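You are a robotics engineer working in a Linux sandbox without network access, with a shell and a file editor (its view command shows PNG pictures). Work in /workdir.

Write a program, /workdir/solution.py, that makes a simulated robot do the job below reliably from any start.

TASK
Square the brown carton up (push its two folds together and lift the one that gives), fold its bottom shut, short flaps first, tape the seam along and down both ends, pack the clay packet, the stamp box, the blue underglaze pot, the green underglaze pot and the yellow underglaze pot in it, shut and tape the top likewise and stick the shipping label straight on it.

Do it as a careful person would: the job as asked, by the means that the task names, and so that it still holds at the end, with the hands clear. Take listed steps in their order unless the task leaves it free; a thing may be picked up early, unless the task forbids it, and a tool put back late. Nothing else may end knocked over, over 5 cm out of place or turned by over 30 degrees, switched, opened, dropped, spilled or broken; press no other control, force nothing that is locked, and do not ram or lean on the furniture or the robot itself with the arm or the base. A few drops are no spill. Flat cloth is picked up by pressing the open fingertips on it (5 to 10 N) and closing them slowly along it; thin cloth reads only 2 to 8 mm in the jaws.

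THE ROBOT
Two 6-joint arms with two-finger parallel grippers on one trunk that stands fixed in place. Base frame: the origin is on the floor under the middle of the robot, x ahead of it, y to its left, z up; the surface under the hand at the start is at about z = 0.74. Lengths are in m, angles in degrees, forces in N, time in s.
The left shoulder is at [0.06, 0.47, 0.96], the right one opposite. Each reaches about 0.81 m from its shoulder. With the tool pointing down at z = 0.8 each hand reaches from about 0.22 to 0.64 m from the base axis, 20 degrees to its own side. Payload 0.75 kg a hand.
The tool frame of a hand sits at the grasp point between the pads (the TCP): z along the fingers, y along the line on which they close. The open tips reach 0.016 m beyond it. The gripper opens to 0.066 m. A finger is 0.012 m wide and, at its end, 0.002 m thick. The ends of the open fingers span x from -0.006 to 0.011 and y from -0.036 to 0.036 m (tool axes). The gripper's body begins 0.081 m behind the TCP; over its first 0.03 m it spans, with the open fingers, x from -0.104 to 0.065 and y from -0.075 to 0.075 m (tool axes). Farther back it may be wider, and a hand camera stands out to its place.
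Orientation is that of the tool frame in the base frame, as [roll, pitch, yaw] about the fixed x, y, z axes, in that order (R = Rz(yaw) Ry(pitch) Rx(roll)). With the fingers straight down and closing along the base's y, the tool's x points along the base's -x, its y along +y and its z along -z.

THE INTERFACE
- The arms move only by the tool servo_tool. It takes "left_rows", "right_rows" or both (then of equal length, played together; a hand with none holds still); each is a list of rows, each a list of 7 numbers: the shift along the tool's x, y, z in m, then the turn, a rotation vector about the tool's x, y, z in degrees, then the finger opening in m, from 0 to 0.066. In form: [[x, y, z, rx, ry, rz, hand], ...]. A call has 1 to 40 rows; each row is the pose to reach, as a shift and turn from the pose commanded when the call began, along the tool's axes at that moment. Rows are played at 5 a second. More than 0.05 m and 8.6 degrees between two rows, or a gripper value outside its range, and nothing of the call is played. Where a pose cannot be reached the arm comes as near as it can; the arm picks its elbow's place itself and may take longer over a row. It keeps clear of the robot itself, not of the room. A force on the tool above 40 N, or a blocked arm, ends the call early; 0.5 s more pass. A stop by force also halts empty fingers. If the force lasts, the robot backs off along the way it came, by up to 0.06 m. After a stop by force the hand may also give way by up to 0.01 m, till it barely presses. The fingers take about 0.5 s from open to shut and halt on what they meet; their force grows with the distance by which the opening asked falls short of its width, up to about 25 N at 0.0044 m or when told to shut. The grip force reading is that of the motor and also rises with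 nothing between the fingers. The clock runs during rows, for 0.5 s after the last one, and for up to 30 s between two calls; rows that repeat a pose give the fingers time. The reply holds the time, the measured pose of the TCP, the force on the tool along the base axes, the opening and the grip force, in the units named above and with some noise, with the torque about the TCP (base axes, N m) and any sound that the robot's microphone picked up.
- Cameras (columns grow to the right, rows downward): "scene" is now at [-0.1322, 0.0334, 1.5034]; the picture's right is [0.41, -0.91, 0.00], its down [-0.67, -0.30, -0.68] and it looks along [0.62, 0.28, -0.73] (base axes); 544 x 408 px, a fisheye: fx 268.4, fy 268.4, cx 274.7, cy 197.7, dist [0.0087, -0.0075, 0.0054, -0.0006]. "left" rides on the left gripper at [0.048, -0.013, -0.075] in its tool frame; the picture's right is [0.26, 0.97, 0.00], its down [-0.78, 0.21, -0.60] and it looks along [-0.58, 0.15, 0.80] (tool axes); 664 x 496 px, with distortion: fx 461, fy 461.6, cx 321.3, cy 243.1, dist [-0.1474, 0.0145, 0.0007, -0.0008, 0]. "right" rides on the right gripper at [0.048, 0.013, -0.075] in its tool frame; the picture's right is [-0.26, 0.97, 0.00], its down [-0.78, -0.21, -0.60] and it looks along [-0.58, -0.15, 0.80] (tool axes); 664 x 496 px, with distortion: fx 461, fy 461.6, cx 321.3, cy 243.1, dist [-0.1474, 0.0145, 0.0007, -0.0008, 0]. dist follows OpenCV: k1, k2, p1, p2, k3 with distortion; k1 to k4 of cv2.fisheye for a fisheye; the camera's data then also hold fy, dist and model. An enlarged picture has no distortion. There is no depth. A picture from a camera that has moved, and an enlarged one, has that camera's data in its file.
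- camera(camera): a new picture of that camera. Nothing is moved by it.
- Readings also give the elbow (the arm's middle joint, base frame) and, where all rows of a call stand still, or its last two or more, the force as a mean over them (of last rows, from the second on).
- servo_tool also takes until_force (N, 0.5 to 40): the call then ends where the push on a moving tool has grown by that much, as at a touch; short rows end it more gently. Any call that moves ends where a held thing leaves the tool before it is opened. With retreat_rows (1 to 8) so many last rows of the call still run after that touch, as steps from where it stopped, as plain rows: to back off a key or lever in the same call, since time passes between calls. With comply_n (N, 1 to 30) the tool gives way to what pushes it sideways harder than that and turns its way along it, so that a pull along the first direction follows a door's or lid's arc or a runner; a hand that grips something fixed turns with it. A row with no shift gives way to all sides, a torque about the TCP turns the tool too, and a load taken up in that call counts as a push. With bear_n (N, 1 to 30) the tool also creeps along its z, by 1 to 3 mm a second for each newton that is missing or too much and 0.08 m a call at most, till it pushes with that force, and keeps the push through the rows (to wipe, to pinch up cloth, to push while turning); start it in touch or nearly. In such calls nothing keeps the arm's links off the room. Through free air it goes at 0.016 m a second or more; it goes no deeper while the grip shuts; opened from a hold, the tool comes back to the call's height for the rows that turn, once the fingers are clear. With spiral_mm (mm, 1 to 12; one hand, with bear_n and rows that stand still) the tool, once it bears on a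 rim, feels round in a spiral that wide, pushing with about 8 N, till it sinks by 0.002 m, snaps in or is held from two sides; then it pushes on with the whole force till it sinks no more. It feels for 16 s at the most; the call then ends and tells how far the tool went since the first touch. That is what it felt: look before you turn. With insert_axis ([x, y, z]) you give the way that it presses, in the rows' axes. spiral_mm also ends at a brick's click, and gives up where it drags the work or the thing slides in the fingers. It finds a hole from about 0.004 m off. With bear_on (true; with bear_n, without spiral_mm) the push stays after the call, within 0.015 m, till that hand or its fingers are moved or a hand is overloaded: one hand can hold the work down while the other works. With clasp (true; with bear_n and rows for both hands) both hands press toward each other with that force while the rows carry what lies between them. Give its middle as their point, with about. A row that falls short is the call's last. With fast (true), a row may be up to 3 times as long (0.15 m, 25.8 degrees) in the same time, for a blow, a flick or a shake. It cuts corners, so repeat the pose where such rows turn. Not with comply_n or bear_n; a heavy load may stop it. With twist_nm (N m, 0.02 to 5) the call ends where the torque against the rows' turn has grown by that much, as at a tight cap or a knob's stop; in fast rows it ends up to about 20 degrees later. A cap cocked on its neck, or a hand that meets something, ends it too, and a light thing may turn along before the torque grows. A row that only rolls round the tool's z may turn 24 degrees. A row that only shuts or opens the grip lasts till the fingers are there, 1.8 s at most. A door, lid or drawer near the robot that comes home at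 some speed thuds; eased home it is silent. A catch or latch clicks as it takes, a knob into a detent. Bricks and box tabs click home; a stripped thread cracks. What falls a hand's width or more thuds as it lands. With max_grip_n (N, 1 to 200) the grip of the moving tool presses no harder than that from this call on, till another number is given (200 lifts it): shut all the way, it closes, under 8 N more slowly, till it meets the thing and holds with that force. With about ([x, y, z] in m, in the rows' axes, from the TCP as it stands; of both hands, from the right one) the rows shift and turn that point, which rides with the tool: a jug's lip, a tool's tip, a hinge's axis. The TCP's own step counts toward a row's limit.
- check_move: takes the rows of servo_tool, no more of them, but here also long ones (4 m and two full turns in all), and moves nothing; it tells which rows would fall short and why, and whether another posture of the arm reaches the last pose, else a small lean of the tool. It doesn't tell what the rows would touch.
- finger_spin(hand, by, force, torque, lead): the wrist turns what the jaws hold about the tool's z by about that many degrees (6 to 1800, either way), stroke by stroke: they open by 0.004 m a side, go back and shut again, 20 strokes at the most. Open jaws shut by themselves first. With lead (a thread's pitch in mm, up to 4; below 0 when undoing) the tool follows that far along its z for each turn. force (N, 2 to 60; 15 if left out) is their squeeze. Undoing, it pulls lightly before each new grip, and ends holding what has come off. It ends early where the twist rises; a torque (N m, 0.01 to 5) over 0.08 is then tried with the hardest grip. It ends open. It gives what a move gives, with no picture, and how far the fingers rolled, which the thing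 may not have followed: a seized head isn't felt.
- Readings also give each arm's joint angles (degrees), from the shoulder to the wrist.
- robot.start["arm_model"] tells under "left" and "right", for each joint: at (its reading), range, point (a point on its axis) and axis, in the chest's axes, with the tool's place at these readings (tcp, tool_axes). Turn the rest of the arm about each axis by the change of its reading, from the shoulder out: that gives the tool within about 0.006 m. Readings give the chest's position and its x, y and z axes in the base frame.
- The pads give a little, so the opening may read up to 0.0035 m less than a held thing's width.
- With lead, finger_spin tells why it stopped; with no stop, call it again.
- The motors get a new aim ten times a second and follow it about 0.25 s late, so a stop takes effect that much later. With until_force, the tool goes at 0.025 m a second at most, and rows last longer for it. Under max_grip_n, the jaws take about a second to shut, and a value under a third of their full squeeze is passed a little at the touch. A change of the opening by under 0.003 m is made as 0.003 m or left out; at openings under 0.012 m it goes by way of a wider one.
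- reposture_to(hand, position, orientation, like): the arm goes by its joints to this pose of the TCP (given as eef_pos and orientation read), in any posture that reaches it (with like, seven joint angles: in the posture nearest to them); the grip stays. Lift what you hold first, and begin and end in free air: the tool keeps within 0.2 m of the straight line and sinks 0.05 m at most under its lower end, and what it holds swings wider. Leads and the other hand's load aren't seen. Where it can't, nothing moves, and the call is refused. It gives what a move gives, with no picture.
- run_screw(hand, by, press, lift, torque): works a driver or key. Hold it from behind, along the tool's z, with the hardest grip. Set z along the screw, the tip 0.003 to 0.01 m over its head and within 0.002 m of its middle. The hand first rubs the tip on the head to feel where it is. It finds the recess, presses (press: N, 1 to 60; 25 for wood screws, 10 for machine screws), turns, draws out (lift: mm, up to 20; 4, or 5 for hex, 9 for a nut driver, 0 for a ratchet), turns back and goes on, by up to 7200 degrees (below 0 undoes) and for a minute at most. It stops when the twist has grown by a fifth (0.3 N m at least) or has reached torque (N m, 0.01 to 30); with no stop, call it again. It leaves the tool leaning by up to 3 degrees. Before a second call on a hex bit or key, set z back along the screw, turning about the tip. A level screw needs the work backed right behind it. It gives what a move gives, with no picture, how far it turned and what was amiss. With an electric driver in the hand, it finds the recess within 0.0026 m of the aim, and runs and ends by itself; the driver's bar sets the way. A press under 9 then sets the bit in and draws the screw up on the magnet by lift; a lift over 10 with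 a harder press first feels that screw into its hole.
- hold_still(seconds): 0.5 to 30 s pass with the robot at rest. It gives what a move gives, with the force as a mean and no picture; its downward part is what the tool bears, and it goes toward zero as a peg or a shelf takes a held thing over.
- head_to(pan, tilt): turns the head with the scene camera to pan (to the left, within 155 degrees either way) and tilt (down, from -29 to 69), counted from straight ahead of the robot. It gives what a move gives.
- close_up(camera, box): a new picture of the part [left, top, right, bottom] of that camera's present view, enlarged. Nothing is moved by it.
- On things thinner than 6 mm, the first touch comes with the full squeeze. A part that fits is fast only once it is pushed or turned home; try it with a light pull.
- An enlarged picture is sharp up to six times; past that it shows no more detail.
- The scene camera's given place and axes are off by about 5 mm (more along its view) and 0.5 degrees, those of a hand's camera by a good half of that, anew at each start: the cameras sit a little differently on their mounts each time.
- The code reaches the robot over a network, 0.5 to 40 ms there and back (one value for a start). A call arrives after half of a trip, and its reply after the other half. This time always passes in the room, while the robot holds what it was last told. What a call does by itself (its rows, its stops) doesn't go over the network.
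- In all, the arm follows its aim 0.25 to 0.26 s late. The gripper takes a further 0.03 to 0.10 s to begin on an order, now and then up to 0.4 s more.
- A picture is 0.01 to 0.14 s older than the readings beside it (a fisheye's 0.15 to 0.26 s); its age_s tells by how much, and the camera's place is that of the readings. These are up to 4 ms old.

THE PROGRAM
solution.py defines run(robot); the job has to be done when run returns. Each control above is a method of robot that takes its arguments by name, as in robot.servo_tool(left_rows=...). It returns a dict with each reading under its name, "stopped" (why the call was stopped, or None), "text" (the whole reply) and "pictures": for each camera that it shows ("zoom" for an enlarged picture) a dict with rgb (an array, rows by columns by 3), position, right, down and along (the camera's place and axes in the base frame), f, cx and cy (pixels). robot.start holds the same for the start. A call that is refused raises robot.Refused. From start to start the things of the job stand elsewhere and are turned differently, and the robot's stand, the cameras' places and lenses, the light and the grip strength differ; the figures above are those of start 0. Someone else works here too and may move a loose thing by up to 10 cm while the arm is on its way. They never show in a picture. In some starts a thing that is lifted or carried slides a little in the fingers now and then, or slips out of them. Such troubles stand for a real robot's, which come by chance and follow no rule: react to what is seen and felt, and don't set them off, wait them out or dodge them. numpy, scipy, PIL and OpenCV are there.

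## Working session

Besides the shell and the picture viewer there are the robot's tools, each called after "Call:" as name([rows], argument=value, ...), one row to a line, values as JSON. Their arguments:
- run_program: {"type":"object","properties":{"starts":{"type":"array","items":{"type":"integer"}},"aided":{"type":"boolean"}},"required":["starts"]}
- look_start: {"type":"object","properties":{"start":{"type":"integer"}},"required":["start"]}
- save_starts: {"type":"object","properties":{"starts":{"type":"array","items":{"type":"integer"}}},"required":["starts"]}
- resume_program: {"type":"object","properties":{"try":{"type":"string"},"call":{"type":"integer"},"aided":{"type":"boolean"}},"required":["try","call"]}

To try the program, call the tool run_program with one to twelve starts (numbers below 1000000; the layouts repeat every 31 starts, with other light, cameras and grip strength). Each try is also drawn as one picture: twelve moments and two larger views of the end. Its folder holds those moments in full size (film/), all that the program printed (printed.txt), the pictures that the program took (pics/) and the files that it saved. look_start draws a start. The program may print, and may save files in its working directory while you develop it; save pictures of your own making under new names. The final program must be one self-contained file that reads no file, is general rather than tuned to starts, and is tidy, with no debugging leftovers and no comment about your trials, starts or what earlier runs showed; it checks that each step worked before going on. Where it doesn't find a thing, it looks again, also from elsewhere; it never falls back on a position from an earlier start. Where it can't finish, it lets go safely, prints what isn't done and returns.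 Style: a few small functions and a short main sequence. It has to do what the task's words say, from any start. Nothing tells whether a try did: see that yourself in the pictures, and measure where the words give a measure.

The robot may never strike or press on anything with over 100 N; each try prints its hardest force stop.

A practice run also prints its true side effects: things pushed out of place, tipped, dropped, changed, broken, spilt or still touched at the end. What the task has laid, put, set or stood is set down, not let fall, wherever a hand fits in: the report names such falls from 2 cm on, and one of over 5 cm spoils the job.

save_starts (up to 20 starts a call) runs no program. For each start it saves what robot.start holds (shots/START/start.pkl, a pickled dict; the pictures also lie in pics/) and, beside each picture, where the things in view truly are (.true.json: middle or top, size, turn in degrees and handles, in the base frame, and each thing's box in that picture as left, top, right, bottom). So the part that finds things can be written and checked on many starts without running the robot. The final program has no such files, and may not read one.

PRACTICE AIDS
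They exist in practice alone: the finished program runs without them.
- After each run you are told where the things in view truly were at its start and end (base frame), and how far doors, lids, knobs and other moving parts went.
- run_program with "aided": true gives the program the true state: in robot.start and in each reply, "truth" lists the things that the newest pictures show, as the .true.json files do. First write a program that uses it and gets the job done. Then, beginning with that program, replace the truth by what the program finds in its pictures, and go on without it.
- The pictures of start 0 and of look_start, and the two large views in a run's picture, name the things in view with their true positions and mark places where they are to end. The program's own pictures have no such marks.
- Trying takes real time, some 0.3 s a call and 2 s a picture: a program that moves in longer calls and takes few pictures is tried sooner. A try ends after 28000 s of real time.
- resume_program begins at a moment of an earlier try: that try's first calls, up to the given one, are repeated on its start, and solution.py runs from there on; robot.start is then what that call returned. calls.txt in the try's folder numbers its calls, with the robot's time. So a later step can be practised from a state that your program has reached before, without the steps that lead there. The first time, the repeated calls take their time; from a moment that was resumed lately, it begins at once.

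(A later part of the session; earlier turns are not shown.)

```bash
cd /workdir; cat dev/p3_flaps.py dev/p4_tape.py
```

```text
# ---------------------------------------------------------------- the flaps

# The angles at which the far and the near flap stand while the carton is packed.
LAID_OUT = (-62, -13)


def hook(arm, hinge, way, angle, radius, R, opening, force, gap):
    """The jaws astride a flap that is bent toward way by angle, the hind fingertip gap behind its middle."""
    behind = Z * sin(angle) - way * cos(angle)
    ahead = R[:, 1] * np.sign(R[:, 1] @ way)
    tip = hinge + (Z * cos(angle) + way * sin(angle)) * radius + behind * gap
    return arm.touch(tip + ahead * opening / 2, R, opening, -behind * force)


def on_short_flaps(bot, box, angle, radius, slope, opening, force=0, gap=0.004):
    hinge = box.top - Z * 0.004 + box.s * 0.008
    return {arm: hook(arm, hinge + box.t * arm.sign * LENGTH / 2, -box.t * arm.sign, angle, radius,
                      rot(box.t, -6) @ frame(sloped(-box.t * arm.sign, slope), x=-box.s), opening, force, gap)
            for arm in bot.arms}


def astride_long_flap(arm, box, angle, radius, roll, opening, gap=0.0, force=0):
    """The left hand on the far flap or the right one on the near flap, which is bent outward by angle."""
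    R = rot(np.cross(Z, box.s), roll * arm.sign) @ frame(sloped(-box.t * arm.sign, 73 - 7 * arm.sign), x=box.t * arm.sign)
    return hook(arm, box.top + box.s * arm.sign * WIDTH / 2 + box.t * 0.05, box.s * arm.sign, angle, radius, R, opening, force, gap)


def outside_long_flap(arm, box, angle, radius, force=0):
    """The left hand's shut fingers on the far flap; the right hand faces the near one, its fingers side by side."""
    along, behind = (Z * cos(a) - box.s * arm.sign * sin(a) for a in (angle, angle - 90))
    if arm.sign > 0:
        R, opening = rot(np.cross(Z, box.s), np.interp(angle, (-10, 40), (25, 0))) @ frame(sloped(-box.t, 63), x=box.t), 0
    else:
        R, opening = frame(sloped(box.s, np.interp(angle, (-70, -15), (76, 56))), x=-Z), 0.06
    return arm.touch(box.top + box.t * 0.005 + box.s * arm.sign * WIDTH / 2 + along * radius + behind * 0.006, R, opening, -behind * force)


def bear(bot, ways, forces):
    """Go to ways(forces), adding to each hand's force for as long as its soft arm lags. The forces that it took."""
    for _ in range(4):
        goals = ways(*forces)
        bot.move(goals, 0.05)
        lags = np.array([(goals[arm].p - arm.p) @ unit(goals[arm].push) if arm in goals else 0 for arm in bot.arms])
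        bot.snap(); bot.st(bot.bench.box, ii(forces) + ' ' + mm(lags))
        forces = np.clip(forces + np.clip(lags * 200, -3, 3), 1, 15)
        if lags.max() < 0.009:
            break
    return forces


def spread_long_flaps(bot, box):
    """Pinch both long flaps and bend them a little outward, so that the short ones pass between them."""
    def ways(*poses):
        return {arm: [astride_long_flap(arm, box, *pose) for pose in poses] for arm in bot.arms}

    bot.swing({arm: astride_long_flap(arm, box, 0, 0.125, 0, 0.06, 0.03) for arm in bot.arms})
    bot.fly(ways((0, 0.042, 0, 0.06, 0.03)), 0.1)
    bot.move(ways(*[(0, 0.042, 0, opening, opening / 2) for opening in (0.04, 0.025, 0.012, 0, 0, 0)],
                  *[(angle, 0.042, angle, 0) for angle in (12, 24, 36, 36, 36)]), 0.06)
    bot.fly(ways((18, 0.042, 18, 0), (16, 0.042, 16, 0.03, 0.015), (16, 0.042, 16, 0.06, 0.03), (12, 0.125, 12, 0.06, 0.03)), 0.1)


def lay_far_flap_out(bot, box):
    """The right hand holds the carton by the root of the near flap, while the left one presses the far flap flat."""
    left, right = bot.arms
    far, near = (partial(astride_long_flap, arm, box) for arm in bot.arms)
    start, lean = -box.flaps[::2]

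    def pressing(angle, force, _=0):
        backing = near(lean, 0.016, lean, 0)._replace(push=-box.s * force * cos(angle) - Z * 5)
        return {left: far(angle, 0.053, 0, 0.048, 0, force), right: backing}

    bot.swing({left: far(0, 0.125, 0, 0.06, 0.015), right: near(lean, 0.125, lean, 0.05, 0.025)})
    bot.fly({left: far(start, 0.053, 0, 0.06, 0.018), right: near(lean, 0.016, lean, 0.05, 0.025)}, 0.1)
    bot.move({left: far(start, 0.053, 0, 0.048, 0.004), right: [near(lean, 0.016, lean, opening, opening / 2) for opening in (0.03, 0.015, 0, 0, 0)]}, 0.06)
    forces = vec(7, 0)
    for angle in (36, 54, 72, 88, 104):
        forces = bear(bot, partial(pressing, angle), forces)
    bot.call('hold_still', seconds=5)
    bot.move({left: [far(80, 0.054, 0, 0.05, 0.006, 3), far(52, 0.056, 0, 0.05, 0.018)], right: Way(push=ZERO)}, 0.1)
    bot.move({right: [near(lean, 0.016, lean, opening, opening / 2) for opening in (0.02, 0.05, 0.05)]})
    bot.fly({left: far(30, 0.125, 0, 0.05, 0.018), right: near(lean, 0.125, lean, 0.05, 0.025)}, 0.1)


def fold_short_flaps(bot, box):
    """Fold both short flaps far into the carton and hold them till they spring back no farther than level."""
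    bot.swing(on_short_flaps(bot, box, 0, 0.125, 75, 0.06, gap=0.032))
    bot.fly(on_short_flaps(bot, box, 0, 0.052, 75, 0.06, gap=0.032))
    bot.move(together([on_short_flaps(bot, box, *pose) for pose in
                       ((0, 0.054, 72, 0.046, 0, 0.018), (0, 0.054, 70, 0.046, 1), (30, 0.054, 64, 0.046, 2), (55, 0.054, 60, 0.046, 2),
                        (75, 0.052, 60, 0.044, 2), (92, 0.046, 64, 0.02, 3), (120, 0.04, 76, 0.014, 3), (145, 0.038, 86, 0.014, 4), (170, 0.038, 94, 0.014, 6))]), 0.06)
    bot.call('hold_still', seconds=8)
    bot.angles(); bot.zoom(box.top, .25)
    bot.move(together([on_short_flaps(bot, box, angle, radius, slope, 0.014, 0, 0.012) for angle, radius, slope in
                       ((140, 0.038, 86), (105, 0.035, 76), (40, 0.06, 72), (10, 0.125, 72))]))


def fold_long_flaps(bot, box):
    """Get under both long flaps from outside. The left hand backs the carton at the far flap's hinge while the near flap is shut."""
    left, right = bot.arms
    far, near = (partial(outside_long_flap, arm, box) for arm in bot.arms)
    under_far, under_near = np.minimum(box.flaps[::2], 0) - 25
    back = partial(far, -10, 0.02 if box.flaps[0] < 15 else -0.008)
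    outside = {left: far(min(under_far, -60), 0.104), right: near(min(under_near, -60), 0.104)}
    bot.swing({arm: way._replace(p=level(way.p, box.top[2] + 0.125)) for arm, way in outside.items()})
    bot.fly(outside, 0.1)
    bot.move({left: [far(under_far, 0.06), far(-15, 0.056, 1), back(1)], right: [near(under_near, 0.06), near(-15, 0.057, 1)]}, 0.06)
    forces = vec(7, 6)
    for angle in (12, 38):
        forces = bear(bot, lambda backing, force: {left: back(backing), right: near(angle, 0.057, force)}, forces)
    bot.move({left: [back(forces[0] * 0.6), back(0), far(-15, 0.056)], right: [near(62, 0.053, 5), near(92, 0.046, 11)]}, 0.05)
    forces = vec(6, 0)
    for angle in (10, 35, 60):
        forces = bear(bot, lambda force, _: {left: far(angle, 0.057, force)}, forces)
    bot.move({left: far(92, 0.052, 9)}, 0.05)
    bot.snap(); bot.st(box)
    bot.call('hold_still', seconds=6)
    bot.move({left: [far(75, 0.05), far(35, 0.055), far(0, 0.12)]})


def hold_long_flaps(bot, box):
    """The left hand comes down astride the seam and holds both flaps shut."""
    left = bot.left
    R = frame(sloped(-box.t, 56), x=box.t)
    ways = [hook(left, box.top + box.s * WIDTH / 2 + box.t * 0.08, -box.s, angle, radius, R, 0.048, force, gap)
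            for angle, radius, force, gap in ((20, 0.11, 0, 0.01), (40, 0.056, 0, 0.01), (65, 0.052, 1, 0.004), (90, 0.051, 5, 0.004), (90, 0.051, 11, 0.004))]
    bot.fly({left: ways[0]})
    bot.fly({left: ways[1]}, 0.08)
    bot.move({left: ways[2:]}, 0.05)


def spread_bottom(bot, bench):
    bring_to(bot, bench, bench.station(BOTTOM_UP), 0)
    spread_long_flaps(bot, bench.box)
    bring_to(bot, bench, bench.station(BOTTOM_UP), -15)


def flare(bot, bench):
    """Take the open carton to where the left hand reaches into it, and bend its flaps out of the way."""
    goal = bench.packing_place()
    nearer = goal.t * (0.352 - goal.top[0]) * 1.1
    bring_to(bot, bench, goal, bench.box.flaps[::2])
    if max(bench.box.flaps[::2]) > -8:
        spread_long_flaps(bot, bench.box._replace(top=bench.box.top + nearer))
    box = bench.see_box(np.minimum(bench.box.flaps[::2], -13), 0)
    for _ in range(3):
        lay_far_flap_out(bot, box._replace(top=box.top + nearer))
        box = bench.see_box(LAID_OUT, 0)
        if box.flaps[0] < -48:
            break
    else:
        raise Failure('the far flap does not stay open')
    pinch_short_flaps(bot, bot.arms, box, 0)
    carry(bot, box, goal, 0)
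    bend_short_flaps(bot, goal, 0, 85)
    bot.call('hold_still', seconds=5)
    bend_short_flaps(bot, goal, 85, 50)
    bench.box = goal._replace(flaps=vec(LAID_OUT[0], -50, LAID_OUT[1], -50))
    let_go_of_short_flaps(bot, [bot.left], goal, 50)


def bring_back(bot, bench):
    """Raise the short flaps again and take the full carton to the station."""
    box, goal = bench.see_box(LAID_OUT, -50), bench.station(TOP_UP)
    pinch_short_flaps(bot, bot.arms, box, 50)
    bend_short_flaps(bot, box, 50, 0)
    carry(bot, box, goal, 0, 2)
    let_go_of_short_flaps(bot, bot.arms, goal, 0)
    bench.box = goal
    bring_to(bot, bench, goal, LAID_OUT, -12)


def shut_short_flaps(bot, bench):
    for _ in range(3):
        fold_short_flaps(bot, bench.box)
        if min(bench.see_box(bench.box.flaps[::2], 92).flaps[1::2]) > 78:
            return
    raise Failure('the short flaps do not stay down')


def shut_long_flaps(bot, bench):
    """Fold the long flaps, which the left hand goes on holding."""
    right = bot.right
    for _ in range(4):
        if min(bench.box.flaps[::2]) > 70:
            hold_long_flaps(bot, bench.box)
        else:
            fold_long_flaps(bot, bench.box)
            box = bench.see_box((55, 90), 90, free=())
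            if box.flaps[0] > 25 and box.flaps[2] > 72 and (right.tip() - box.top) @ box.s > -0.055 and right.tip()[2] < box.top[2] + 0.025:
                hold_long_flaps(bot, box)
            bot.fly({right: [Way(push=ZERO), Way(right.goal.p + Z * 0.02), Way(right.goal.p - box.s * 0.12 + Z * 0.1)]})
        if bot.left.goal.push[2] < -5 and min(bench.see_box(90, 90, free=[right]).flaps[::2]) > 76:
            return
        bench.see_box(np.minimum(bench.box.flaps[::2], 50), 92)
    raise Failure('the long flaps do not shut')


# ---------------------------------------------------------------- the tape gun

NOSE, GUN_MIDDLE = vec(0.195, 0, -0.029), vec(0.058, 0.01, 0)
PIVOT = 36
# By how much the roller gives way for each newton, as the handle twists in the jaws.
GIVE = 0.0023
ROLLER_RADIUS = 0.012
GUN_GRIP = Way(vec(0, 0, -0.002), frame(sloped(X, 90 - PIVOT), x=X))


def with_gun(point, place, axes, grip=0, push=None, held=GUN_GRIP):
    """The waypoint that brings that point of the gun to place."""
    return Way(place + axes @ (held.p - point), axes @ held.R, grip, push)


def on_its_nose(grip_point, yaw, tilt, grip=0, push=None):
    """The gun tipped up from where it lies. Up to PIVOT it turns between the fingers of the upright hand."""
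    way = with_gun(NOSE, grip_point + rot(Z, yaw) @ NOSE, rot(Z, yaw) @ rot(Y, tilt), grip, push)
    return way._replace(R=rot(Z, yaw) @ rot(Y, max(tilt, PIVOT)) @ GUN_GRIP.R)


def tipping_place(arm, gun):
    """Where, drawn back and turned as little as can be, the wrist can tip the gun up."""
    for change, back in sorted(product(range(-20, 21), np.arange(0, 0.17, 0.02)), key=lambda pair: abs(pair[0]) + 150 * pair[1]):
        place = Place(gun.p - heading(gun.yaw) * back, gun.yaw + change)
        ways = [on_its_nose(gun.p, place.yaw, 0), on_its_nose(*place[:2], 0), on_its_nose(*place[:2], PIVOT), raised(place)]
        joints = [arm.solve(*way[:2]) for way in ways]
        if all(q is not None and q[2] > 32 and q[4] > 0 and abs(q[5]) < 170 and abs(q[5] - joints[0][5]) < 90 for q in joints):
            return place
    raise Failure('the tape gun is out of reach')


def raised(place):
    way = on_its_nose(*place[:2], 50)
    return way._replace(p=way.p + Z * 0.08 - heading(place.yaw) * 0.03, push=ZERO)


def gun_aloft(box):
    return with_gun(GUN_GRIP.p, vec(0.4, -0.4, 1.14), rot(Z, azimuth(box.t) + 90) @ rot(Y, 55))


def try_gun(bot, gun, place):
    """Take the handle lightly, tip the gun up on its nose, grip it hard and lift it."""
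    right, way = bot.right, on_its_nose(gun.p, place.yaw, 0, 0.056)
    bot.swing({right: right.touch(way.p + Z * 0.12, way.R, 0.056)})
    bot.fly({right: way._replace(p=way.p + Z * 0.055)})
    if not (bot.gets_through({right: way}, 0.05, until_force=20) and bot.gets_through({right: [Way(grip=0)] * 7}, max_grip_n=12) and 0.018 < right.width < 0.031):
        return False
    bot.move({right: [on_its_nose(*place[:2], tilt, 0, Z * 2.5) for tilt in (1, 12, 24, PIVOT)]}, 0.06)
    bot.move({right: [Way()] * 4}, max_grip_n=200)
    right.hold(4.5, *(GUN_GRIP.R.T @ (point - GUN_GRIP.p) for point in (GUN_MIDDLE, ROLLER)))
    with suppress(Dropped):
        bot.fly({right: raised(place)}, 0.1)
    return right.width > 0.015


def take_gun(bot, bench):
    right = bot.right
    for _ in range(5):
        gun = bench.gun
        place = tipping_place(right, gun)
        log('   gun', mm(gun.p), round(gun.yaw), mm(place.p - gun.p), round(place.yaw - gun.yaw))
        if try_gun(bot, gun, place):
            return bot.swing({right: gun_aloft(bench.box)})
        let_go(bot, right, 0.056, TABLE + 0.16)
        bot.rest(right)
        bench.see_gun()
    raise Failure('the tape gun cannot be picked up')


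def stand_gun_on_nose(bot, place):
    """A gun that has swung down between the fingers meets the table early; it is tipped back there and brought again."""
    right = bot.right
    for _ in range(3):
        bot.swing({right: raised(place)})
        if bot.gets_through({right: on_its_nose(*place[:2], PIVOT, 0, -Z * 2)}, 0.06, until_force=18):
            return
        height = right.p[2] - TABLE
        bot.move({right: [Way(right.p - (heading(place.yaw) * sin(a) + Z * (1 - cos(a))) * height * 0.8, right.R, 0, -Z * 3) for a in (15, 30, 45, 55)]}, 0.06)
        bot.move({right: Way(right.goal.p + Z * 0.06, push=ZERO)})


def put_gun_back(bot, bench, home):
    right, place = bot.right, tipping_place(bot.right, home)
    bot.fly({right: gun_aloft(bench.box)})
    stand_gun_on_nose(bot, place)
    right.hold(0, ZERO, ZERO)
    bot.move({right: [on_its_nose(*place[:2], tilt, 0, -Z * 2) for tilt in (PIVOT, PIVOT, PIVOT, 24, 12, 0, 0)]
              + [on_its_nose(home.p, place.yaw, 0, 0, ZERO)]}, 0.06, max_grip_n=12)
    bot.move({right: [Way(grip=0.05)] * 3}, max_grip_n=200)
    bot.fly({right: right.touch(right.goal.p + Z * 0.12, right.goal.R)})
    bot.rest(right)
    bench.see_gun()
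    log('   back', mm(bench.gun.p - home.p), round(bench.gun.yaw - home.yaw))


class Roller:
    """Steers the gun's roller in the carton's axes: along the seam, across it and up."""

    def __init__(self, bot, box):
        self.bot, self.arm, self.top = bot, bot.right, box.top
        self.axes = np.column_stack([box.t, box.s, Z])
        self.held, self.miss, self.aim, self.aside = GUN_GRIP, ZERO, ZERO, 0.0
        self.swivel(-7)

    def way(self, along, up, pitch, ahead=0, down=0):
        """The handle is raised by pitch from the way that the gun rolls. Where the arm's reach needs it, the gun leans or is less pitched."""
        t, s, _ = self.axes.T
        self.aim, push = self.top + self.axes @ (along, self.aside, up), t * ahead - Z * down
        for ease in np.linspace(0, 1, 60):
            angle = np.interp(ease, (0.2, 1), (pitch, 80))
            axes = frame(-s, x=-t * cos(angle) - Z * sin(angle)) @ rot(Y, np.interp(pitch, (30, 45, 60, 110), (12, 9, 3, 0)) + min(6, 30 * ease))
            soft = axes @ unit(np.cross(Z, ROLLER))
            way = with_gun(ROLLER, self.aim - self.axes @ self.miss + soft * (soft @ push) * GIVE, axes, 0, push, self.held)
            if norm(way.p - way.R @ Z * HAND - self.arm.shoulder) < 0.592:
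                break
        return way

    def go(self, *poses, speed=0.045):
        """What is heard on the way: tape that comes off the roll rips, and snaps where it parts."""
        self.bot.heard = []
        for pose in poses:
            if not self.bot.gets_through({self.arm: [self.way(*pose)]}, speed):
                raise Astray('the tape gun is stuck')
            rep(self.bot, Box(self.top, *self.axes.T[:2]), mm(pose[:2]) + ' ' + ii(pose[2:]))
        return self.bot.heard

    def hangs(self, held):
        self.held, self.arm.lever = held, held.R.T @ (ROLLER - held.p)

    def swivel(self, degrees):
        """Take the gun to have turned between the fingers."""
        self.hangs(self.held._replace(R=rot(Y, degrees) @ self.held.R))

    def gun_axes(self):
        return self.arm.R @ self.held.R.T

    def hangs_well(self):
        """Bring the gun over the far edge, and measure how it hangs from the hand."""
        arm = self.arm
        self.bot.fly({arm: self.way(-0.11, 0.05, 110)}, 0.1)
        axes = self.gun_axes()
        origin = arm.p - axes @ self.held.p
        seen = find_held_gun(self.bot.zoom(origin + axes @ X * 0.11, 0.135), origin, axes, self.held.p)
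        if seen:
            origin, axes = seen
            self.hangs(Way(axes.T @ (arm.p - origin), axes.T @ arm.R))
            log(self.bot.n, 'seen', mm((origin + axes @ ROLLER - self.top) @ self.axes), 'held', mm(self.held.p - GUN_GRIP.p), ii(rotvec(GUN_GRIP.R @ self.held.R.T)))
        return bool(seen)

    def seen_off(self, finder, up=0.0):
        """How far the roller is seen to be from its aim; zero where it is hidden."""
        shift = finder(self.bot.zoom(self.aim, 0.13), self.aim + Z * up, self.gun_axes())
        log(self.bot.n, 'seen', shift is not None and mm((self.aim + shift - self.top) @ self.axes), 'miss', mm(self.miss))
        return ZERO if shift is None else shift @ self.axes

    def sunk(self):
        """How much lower than expected the roller has found the carton."""
        arm = self.arm
        return (arm.goal.p - arm.p + (arm.goal.R - arm.R) @ arm.lever)[2]

    def land(self):
        """Hop over the far edge and bear on the top; farther in, if the roller goes down beside the carton."""
        sounds = []
        for along in (-0.094, -0.086, -0.078):
            sounds += self.go((-0.12, 0.036, 116), (along, 0.028, 108))
            ahead, across, _ = self.seen_off(roller_shift, -0.009)
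            self.swivel(-0.9 * np.degrees(across / ROLLER[0]))
            sounds += self.go(*[(along + np.clip(-ahead - 0.008, 0, 0.014), *pose) for pose in ((0.026, 107), (ROLLER_RADIUS, 103, 1, 9))])
            log('   sunk', round(self.sunk(), 4))
            if self.sunk() < 0.009:
                return sounds
            self.miss = self.miss + Z * 0.3 * self.sunk()
        raise Astray('the roller misses the top')

    def follow(self, along, pitch, share=0.0):
        """Roll on along the top. The height felt, the way off the seam and that share of the lag are made up for."""
        sounds = self.go((along, ROLLER_RADIUS, pitch, 1, 9))
        off = self.seen_off(roller_shift) + Z * self.sunk()
        if off[2] > 0.015 or off[0] < -0.035:
            raise Astray('the roller has caught')
        self.miss = self.miss + off * (share, 0, 0.7)
        self.swivel(-0.7 * np.degrees(off[1] / ROLLER[0]))
        return sounds


def roll_up_far_end(roller):
    roller.bot.fly({roller.arm: roller.way(-0.11, 0.05, 110)}, 0.05)
    roller.go((-0.155, 0.04, 115), (-0.15, -0.042, 134), speed=0.1)
    roller.go((-0.126, -0.042, 134), (-0.125, -0.032, 134, 9))
    return roller.go((-0.125, 0.008, 130, 8))


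def roll_along_seam(roller, left):
    """The left hand lets go of the flaps once the tape holds them, and then presses the carton to the table."""
    bot, top, (t, s, _) = roller.bot, roller.top, roller.axes.T
    slant, spot = frame(sloped(rot(Z, -54) @ -t, 48), x=-Z), top - t * 0.03 + s * 0.03
    sounds = roller.go((-0.125, 0.014, 124, 1)) + roller.land()
    sounds += roller.follow(-0.075, 99) + roller.follow(-0.05, 93) + roller.follow(-0.015, 84)
    bot.fly({left: [Way(push=ZERO), Way(left.goal.p + Z * 0.03 + t * 0.02), Way(left.goal.p + Z * 0.05 + t * 0.06 + s * 0.12),
                    left.touch(top + s * 0.16 + Z * 0.05, slant, 0)]})
    roller.aside = 0.003
    sounds += roller.follow(0.02, 76, 0.5) + roller.follow(0.055, 68, 0.9)
    sounds += roller.go((0.1, ROLLER_RADIUS, 61, 1, 8), (0.104, 0.014, 60, 0, 1), (0.11, 0.024, 50), (0.112, 0.022, 30))
    roller.miss = roller.miss + np.clip(roller.seen_off(hub_shift), (-0.03, 0, 0), (0.005, 0, 0))
    roller.aside = 0.009
    bot.fly({left: left.touch(spot + Z * 0.04, slant)})
    bot.move({left: [left.touch(spot + Z * 0.003, slant, 0, -Z * 7), Way(push=t * 2.5 - Z * 11)]}, 0.04)
    return sounds


def roll_down_near_end(roller):
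    """What is heard till the roller has run down the wall. The blade then parts the tape."""
    sounds = roller.go((0.109, 0.02, 29), (0.109, ROLLER_RADIUS, 28, 0, 4), (0.124, ROLLER_RADIUS, 26, 0, 4),
                       (0.132, -0.01, 17), (0.128, -0.012, 14), (0.126, -0.015, 14, -6), (0.126, -0.035, 19, -6))
    roller.go((0.126, -0.05, 23, -6), (0.126, -0.047, 45, -6), (0.126, -0.047, 60, -4))
    roller.go((0.17, -0.04, 60), (0.17, 0.07, 75), speed=0.1)
    return sounds


def roll_tape(roller):
    """One strip from end to end. True if it was heard to come off the roll from the start, and in one piece."""
    bot, (left, right) = roller.bot, roller.bot.arms
    try:
        start = roll_up_far_end(roller)
        if 'rip' not in start:
            raise Astray('the tape has not taken hold')
        whole = 'snap' not in start + roll_along_seam(roller, left) + roll_down_near_end(roller)
    except Astray as astray:
        log('   again', astray)
        drawn = right.p - roller.gun_axes() @ X * 0.04
        bot.move({right: [Way(right.p, right.R, 0, ZERO), Way(drawn), right.touch(drawn + Z * 0.08, right.R)]}, 0.06)
        whole = False
    drawn = left.goal.p - left.goal.R @ Z * 0.025
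    bot.fly({left: [Way(push=ZERO), Way(drawn), Way(grip=0.05), Way(drawn + Z * 0.07 + Y * 0.12)]}, 0.1)
    log('   strip', whole)
    return whole


def tape(bot, bench):
    """One stroke of the gun over the flaps that the left hand holds shut. True if it went well."""
    box = bench.box._replace(top=bench.box.top + Z * BOARD)
    if norm(bench.gun.p - bench.see_gun().p) > 0.025:
        bench.gun_home = bench.gun
    for _ in range(3):
        try:
            take_gun(bot, bench)
            roller = Roller(bot, box)
            if roller.hangs_well():
                return roll_tape(roller)
        except Dropped:
            let_go(bot, bot.right, OPEN, BOTTOM_UP + 0.15)
            raise Blocked('the tape gun slips out of the hand') from None
        finally:
            if bot.right.weight:
                put_gun_back(bot, bench, bench.gun_home)
    raise Failure('the tape gun does not stay in the hand')


def seal(bot, bench):
    """Shut the long flaps and tape them, till a whole strip holds them."""
    for strips in range(1, 5):
        slide_to(bot, bench, bench.station(bench.box.top[2]))
        shut_long_flaps(bot, bench)
        whole, box = tape(bot, bench), bench.see_box(90, 90)
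        if (whole or strips > 2) and min(box.flaps[::2]) > 78 and tape_shows(bot.zoom(box.top, 0.16), box):
            return
    raise Failure('the tape does not hold')
```

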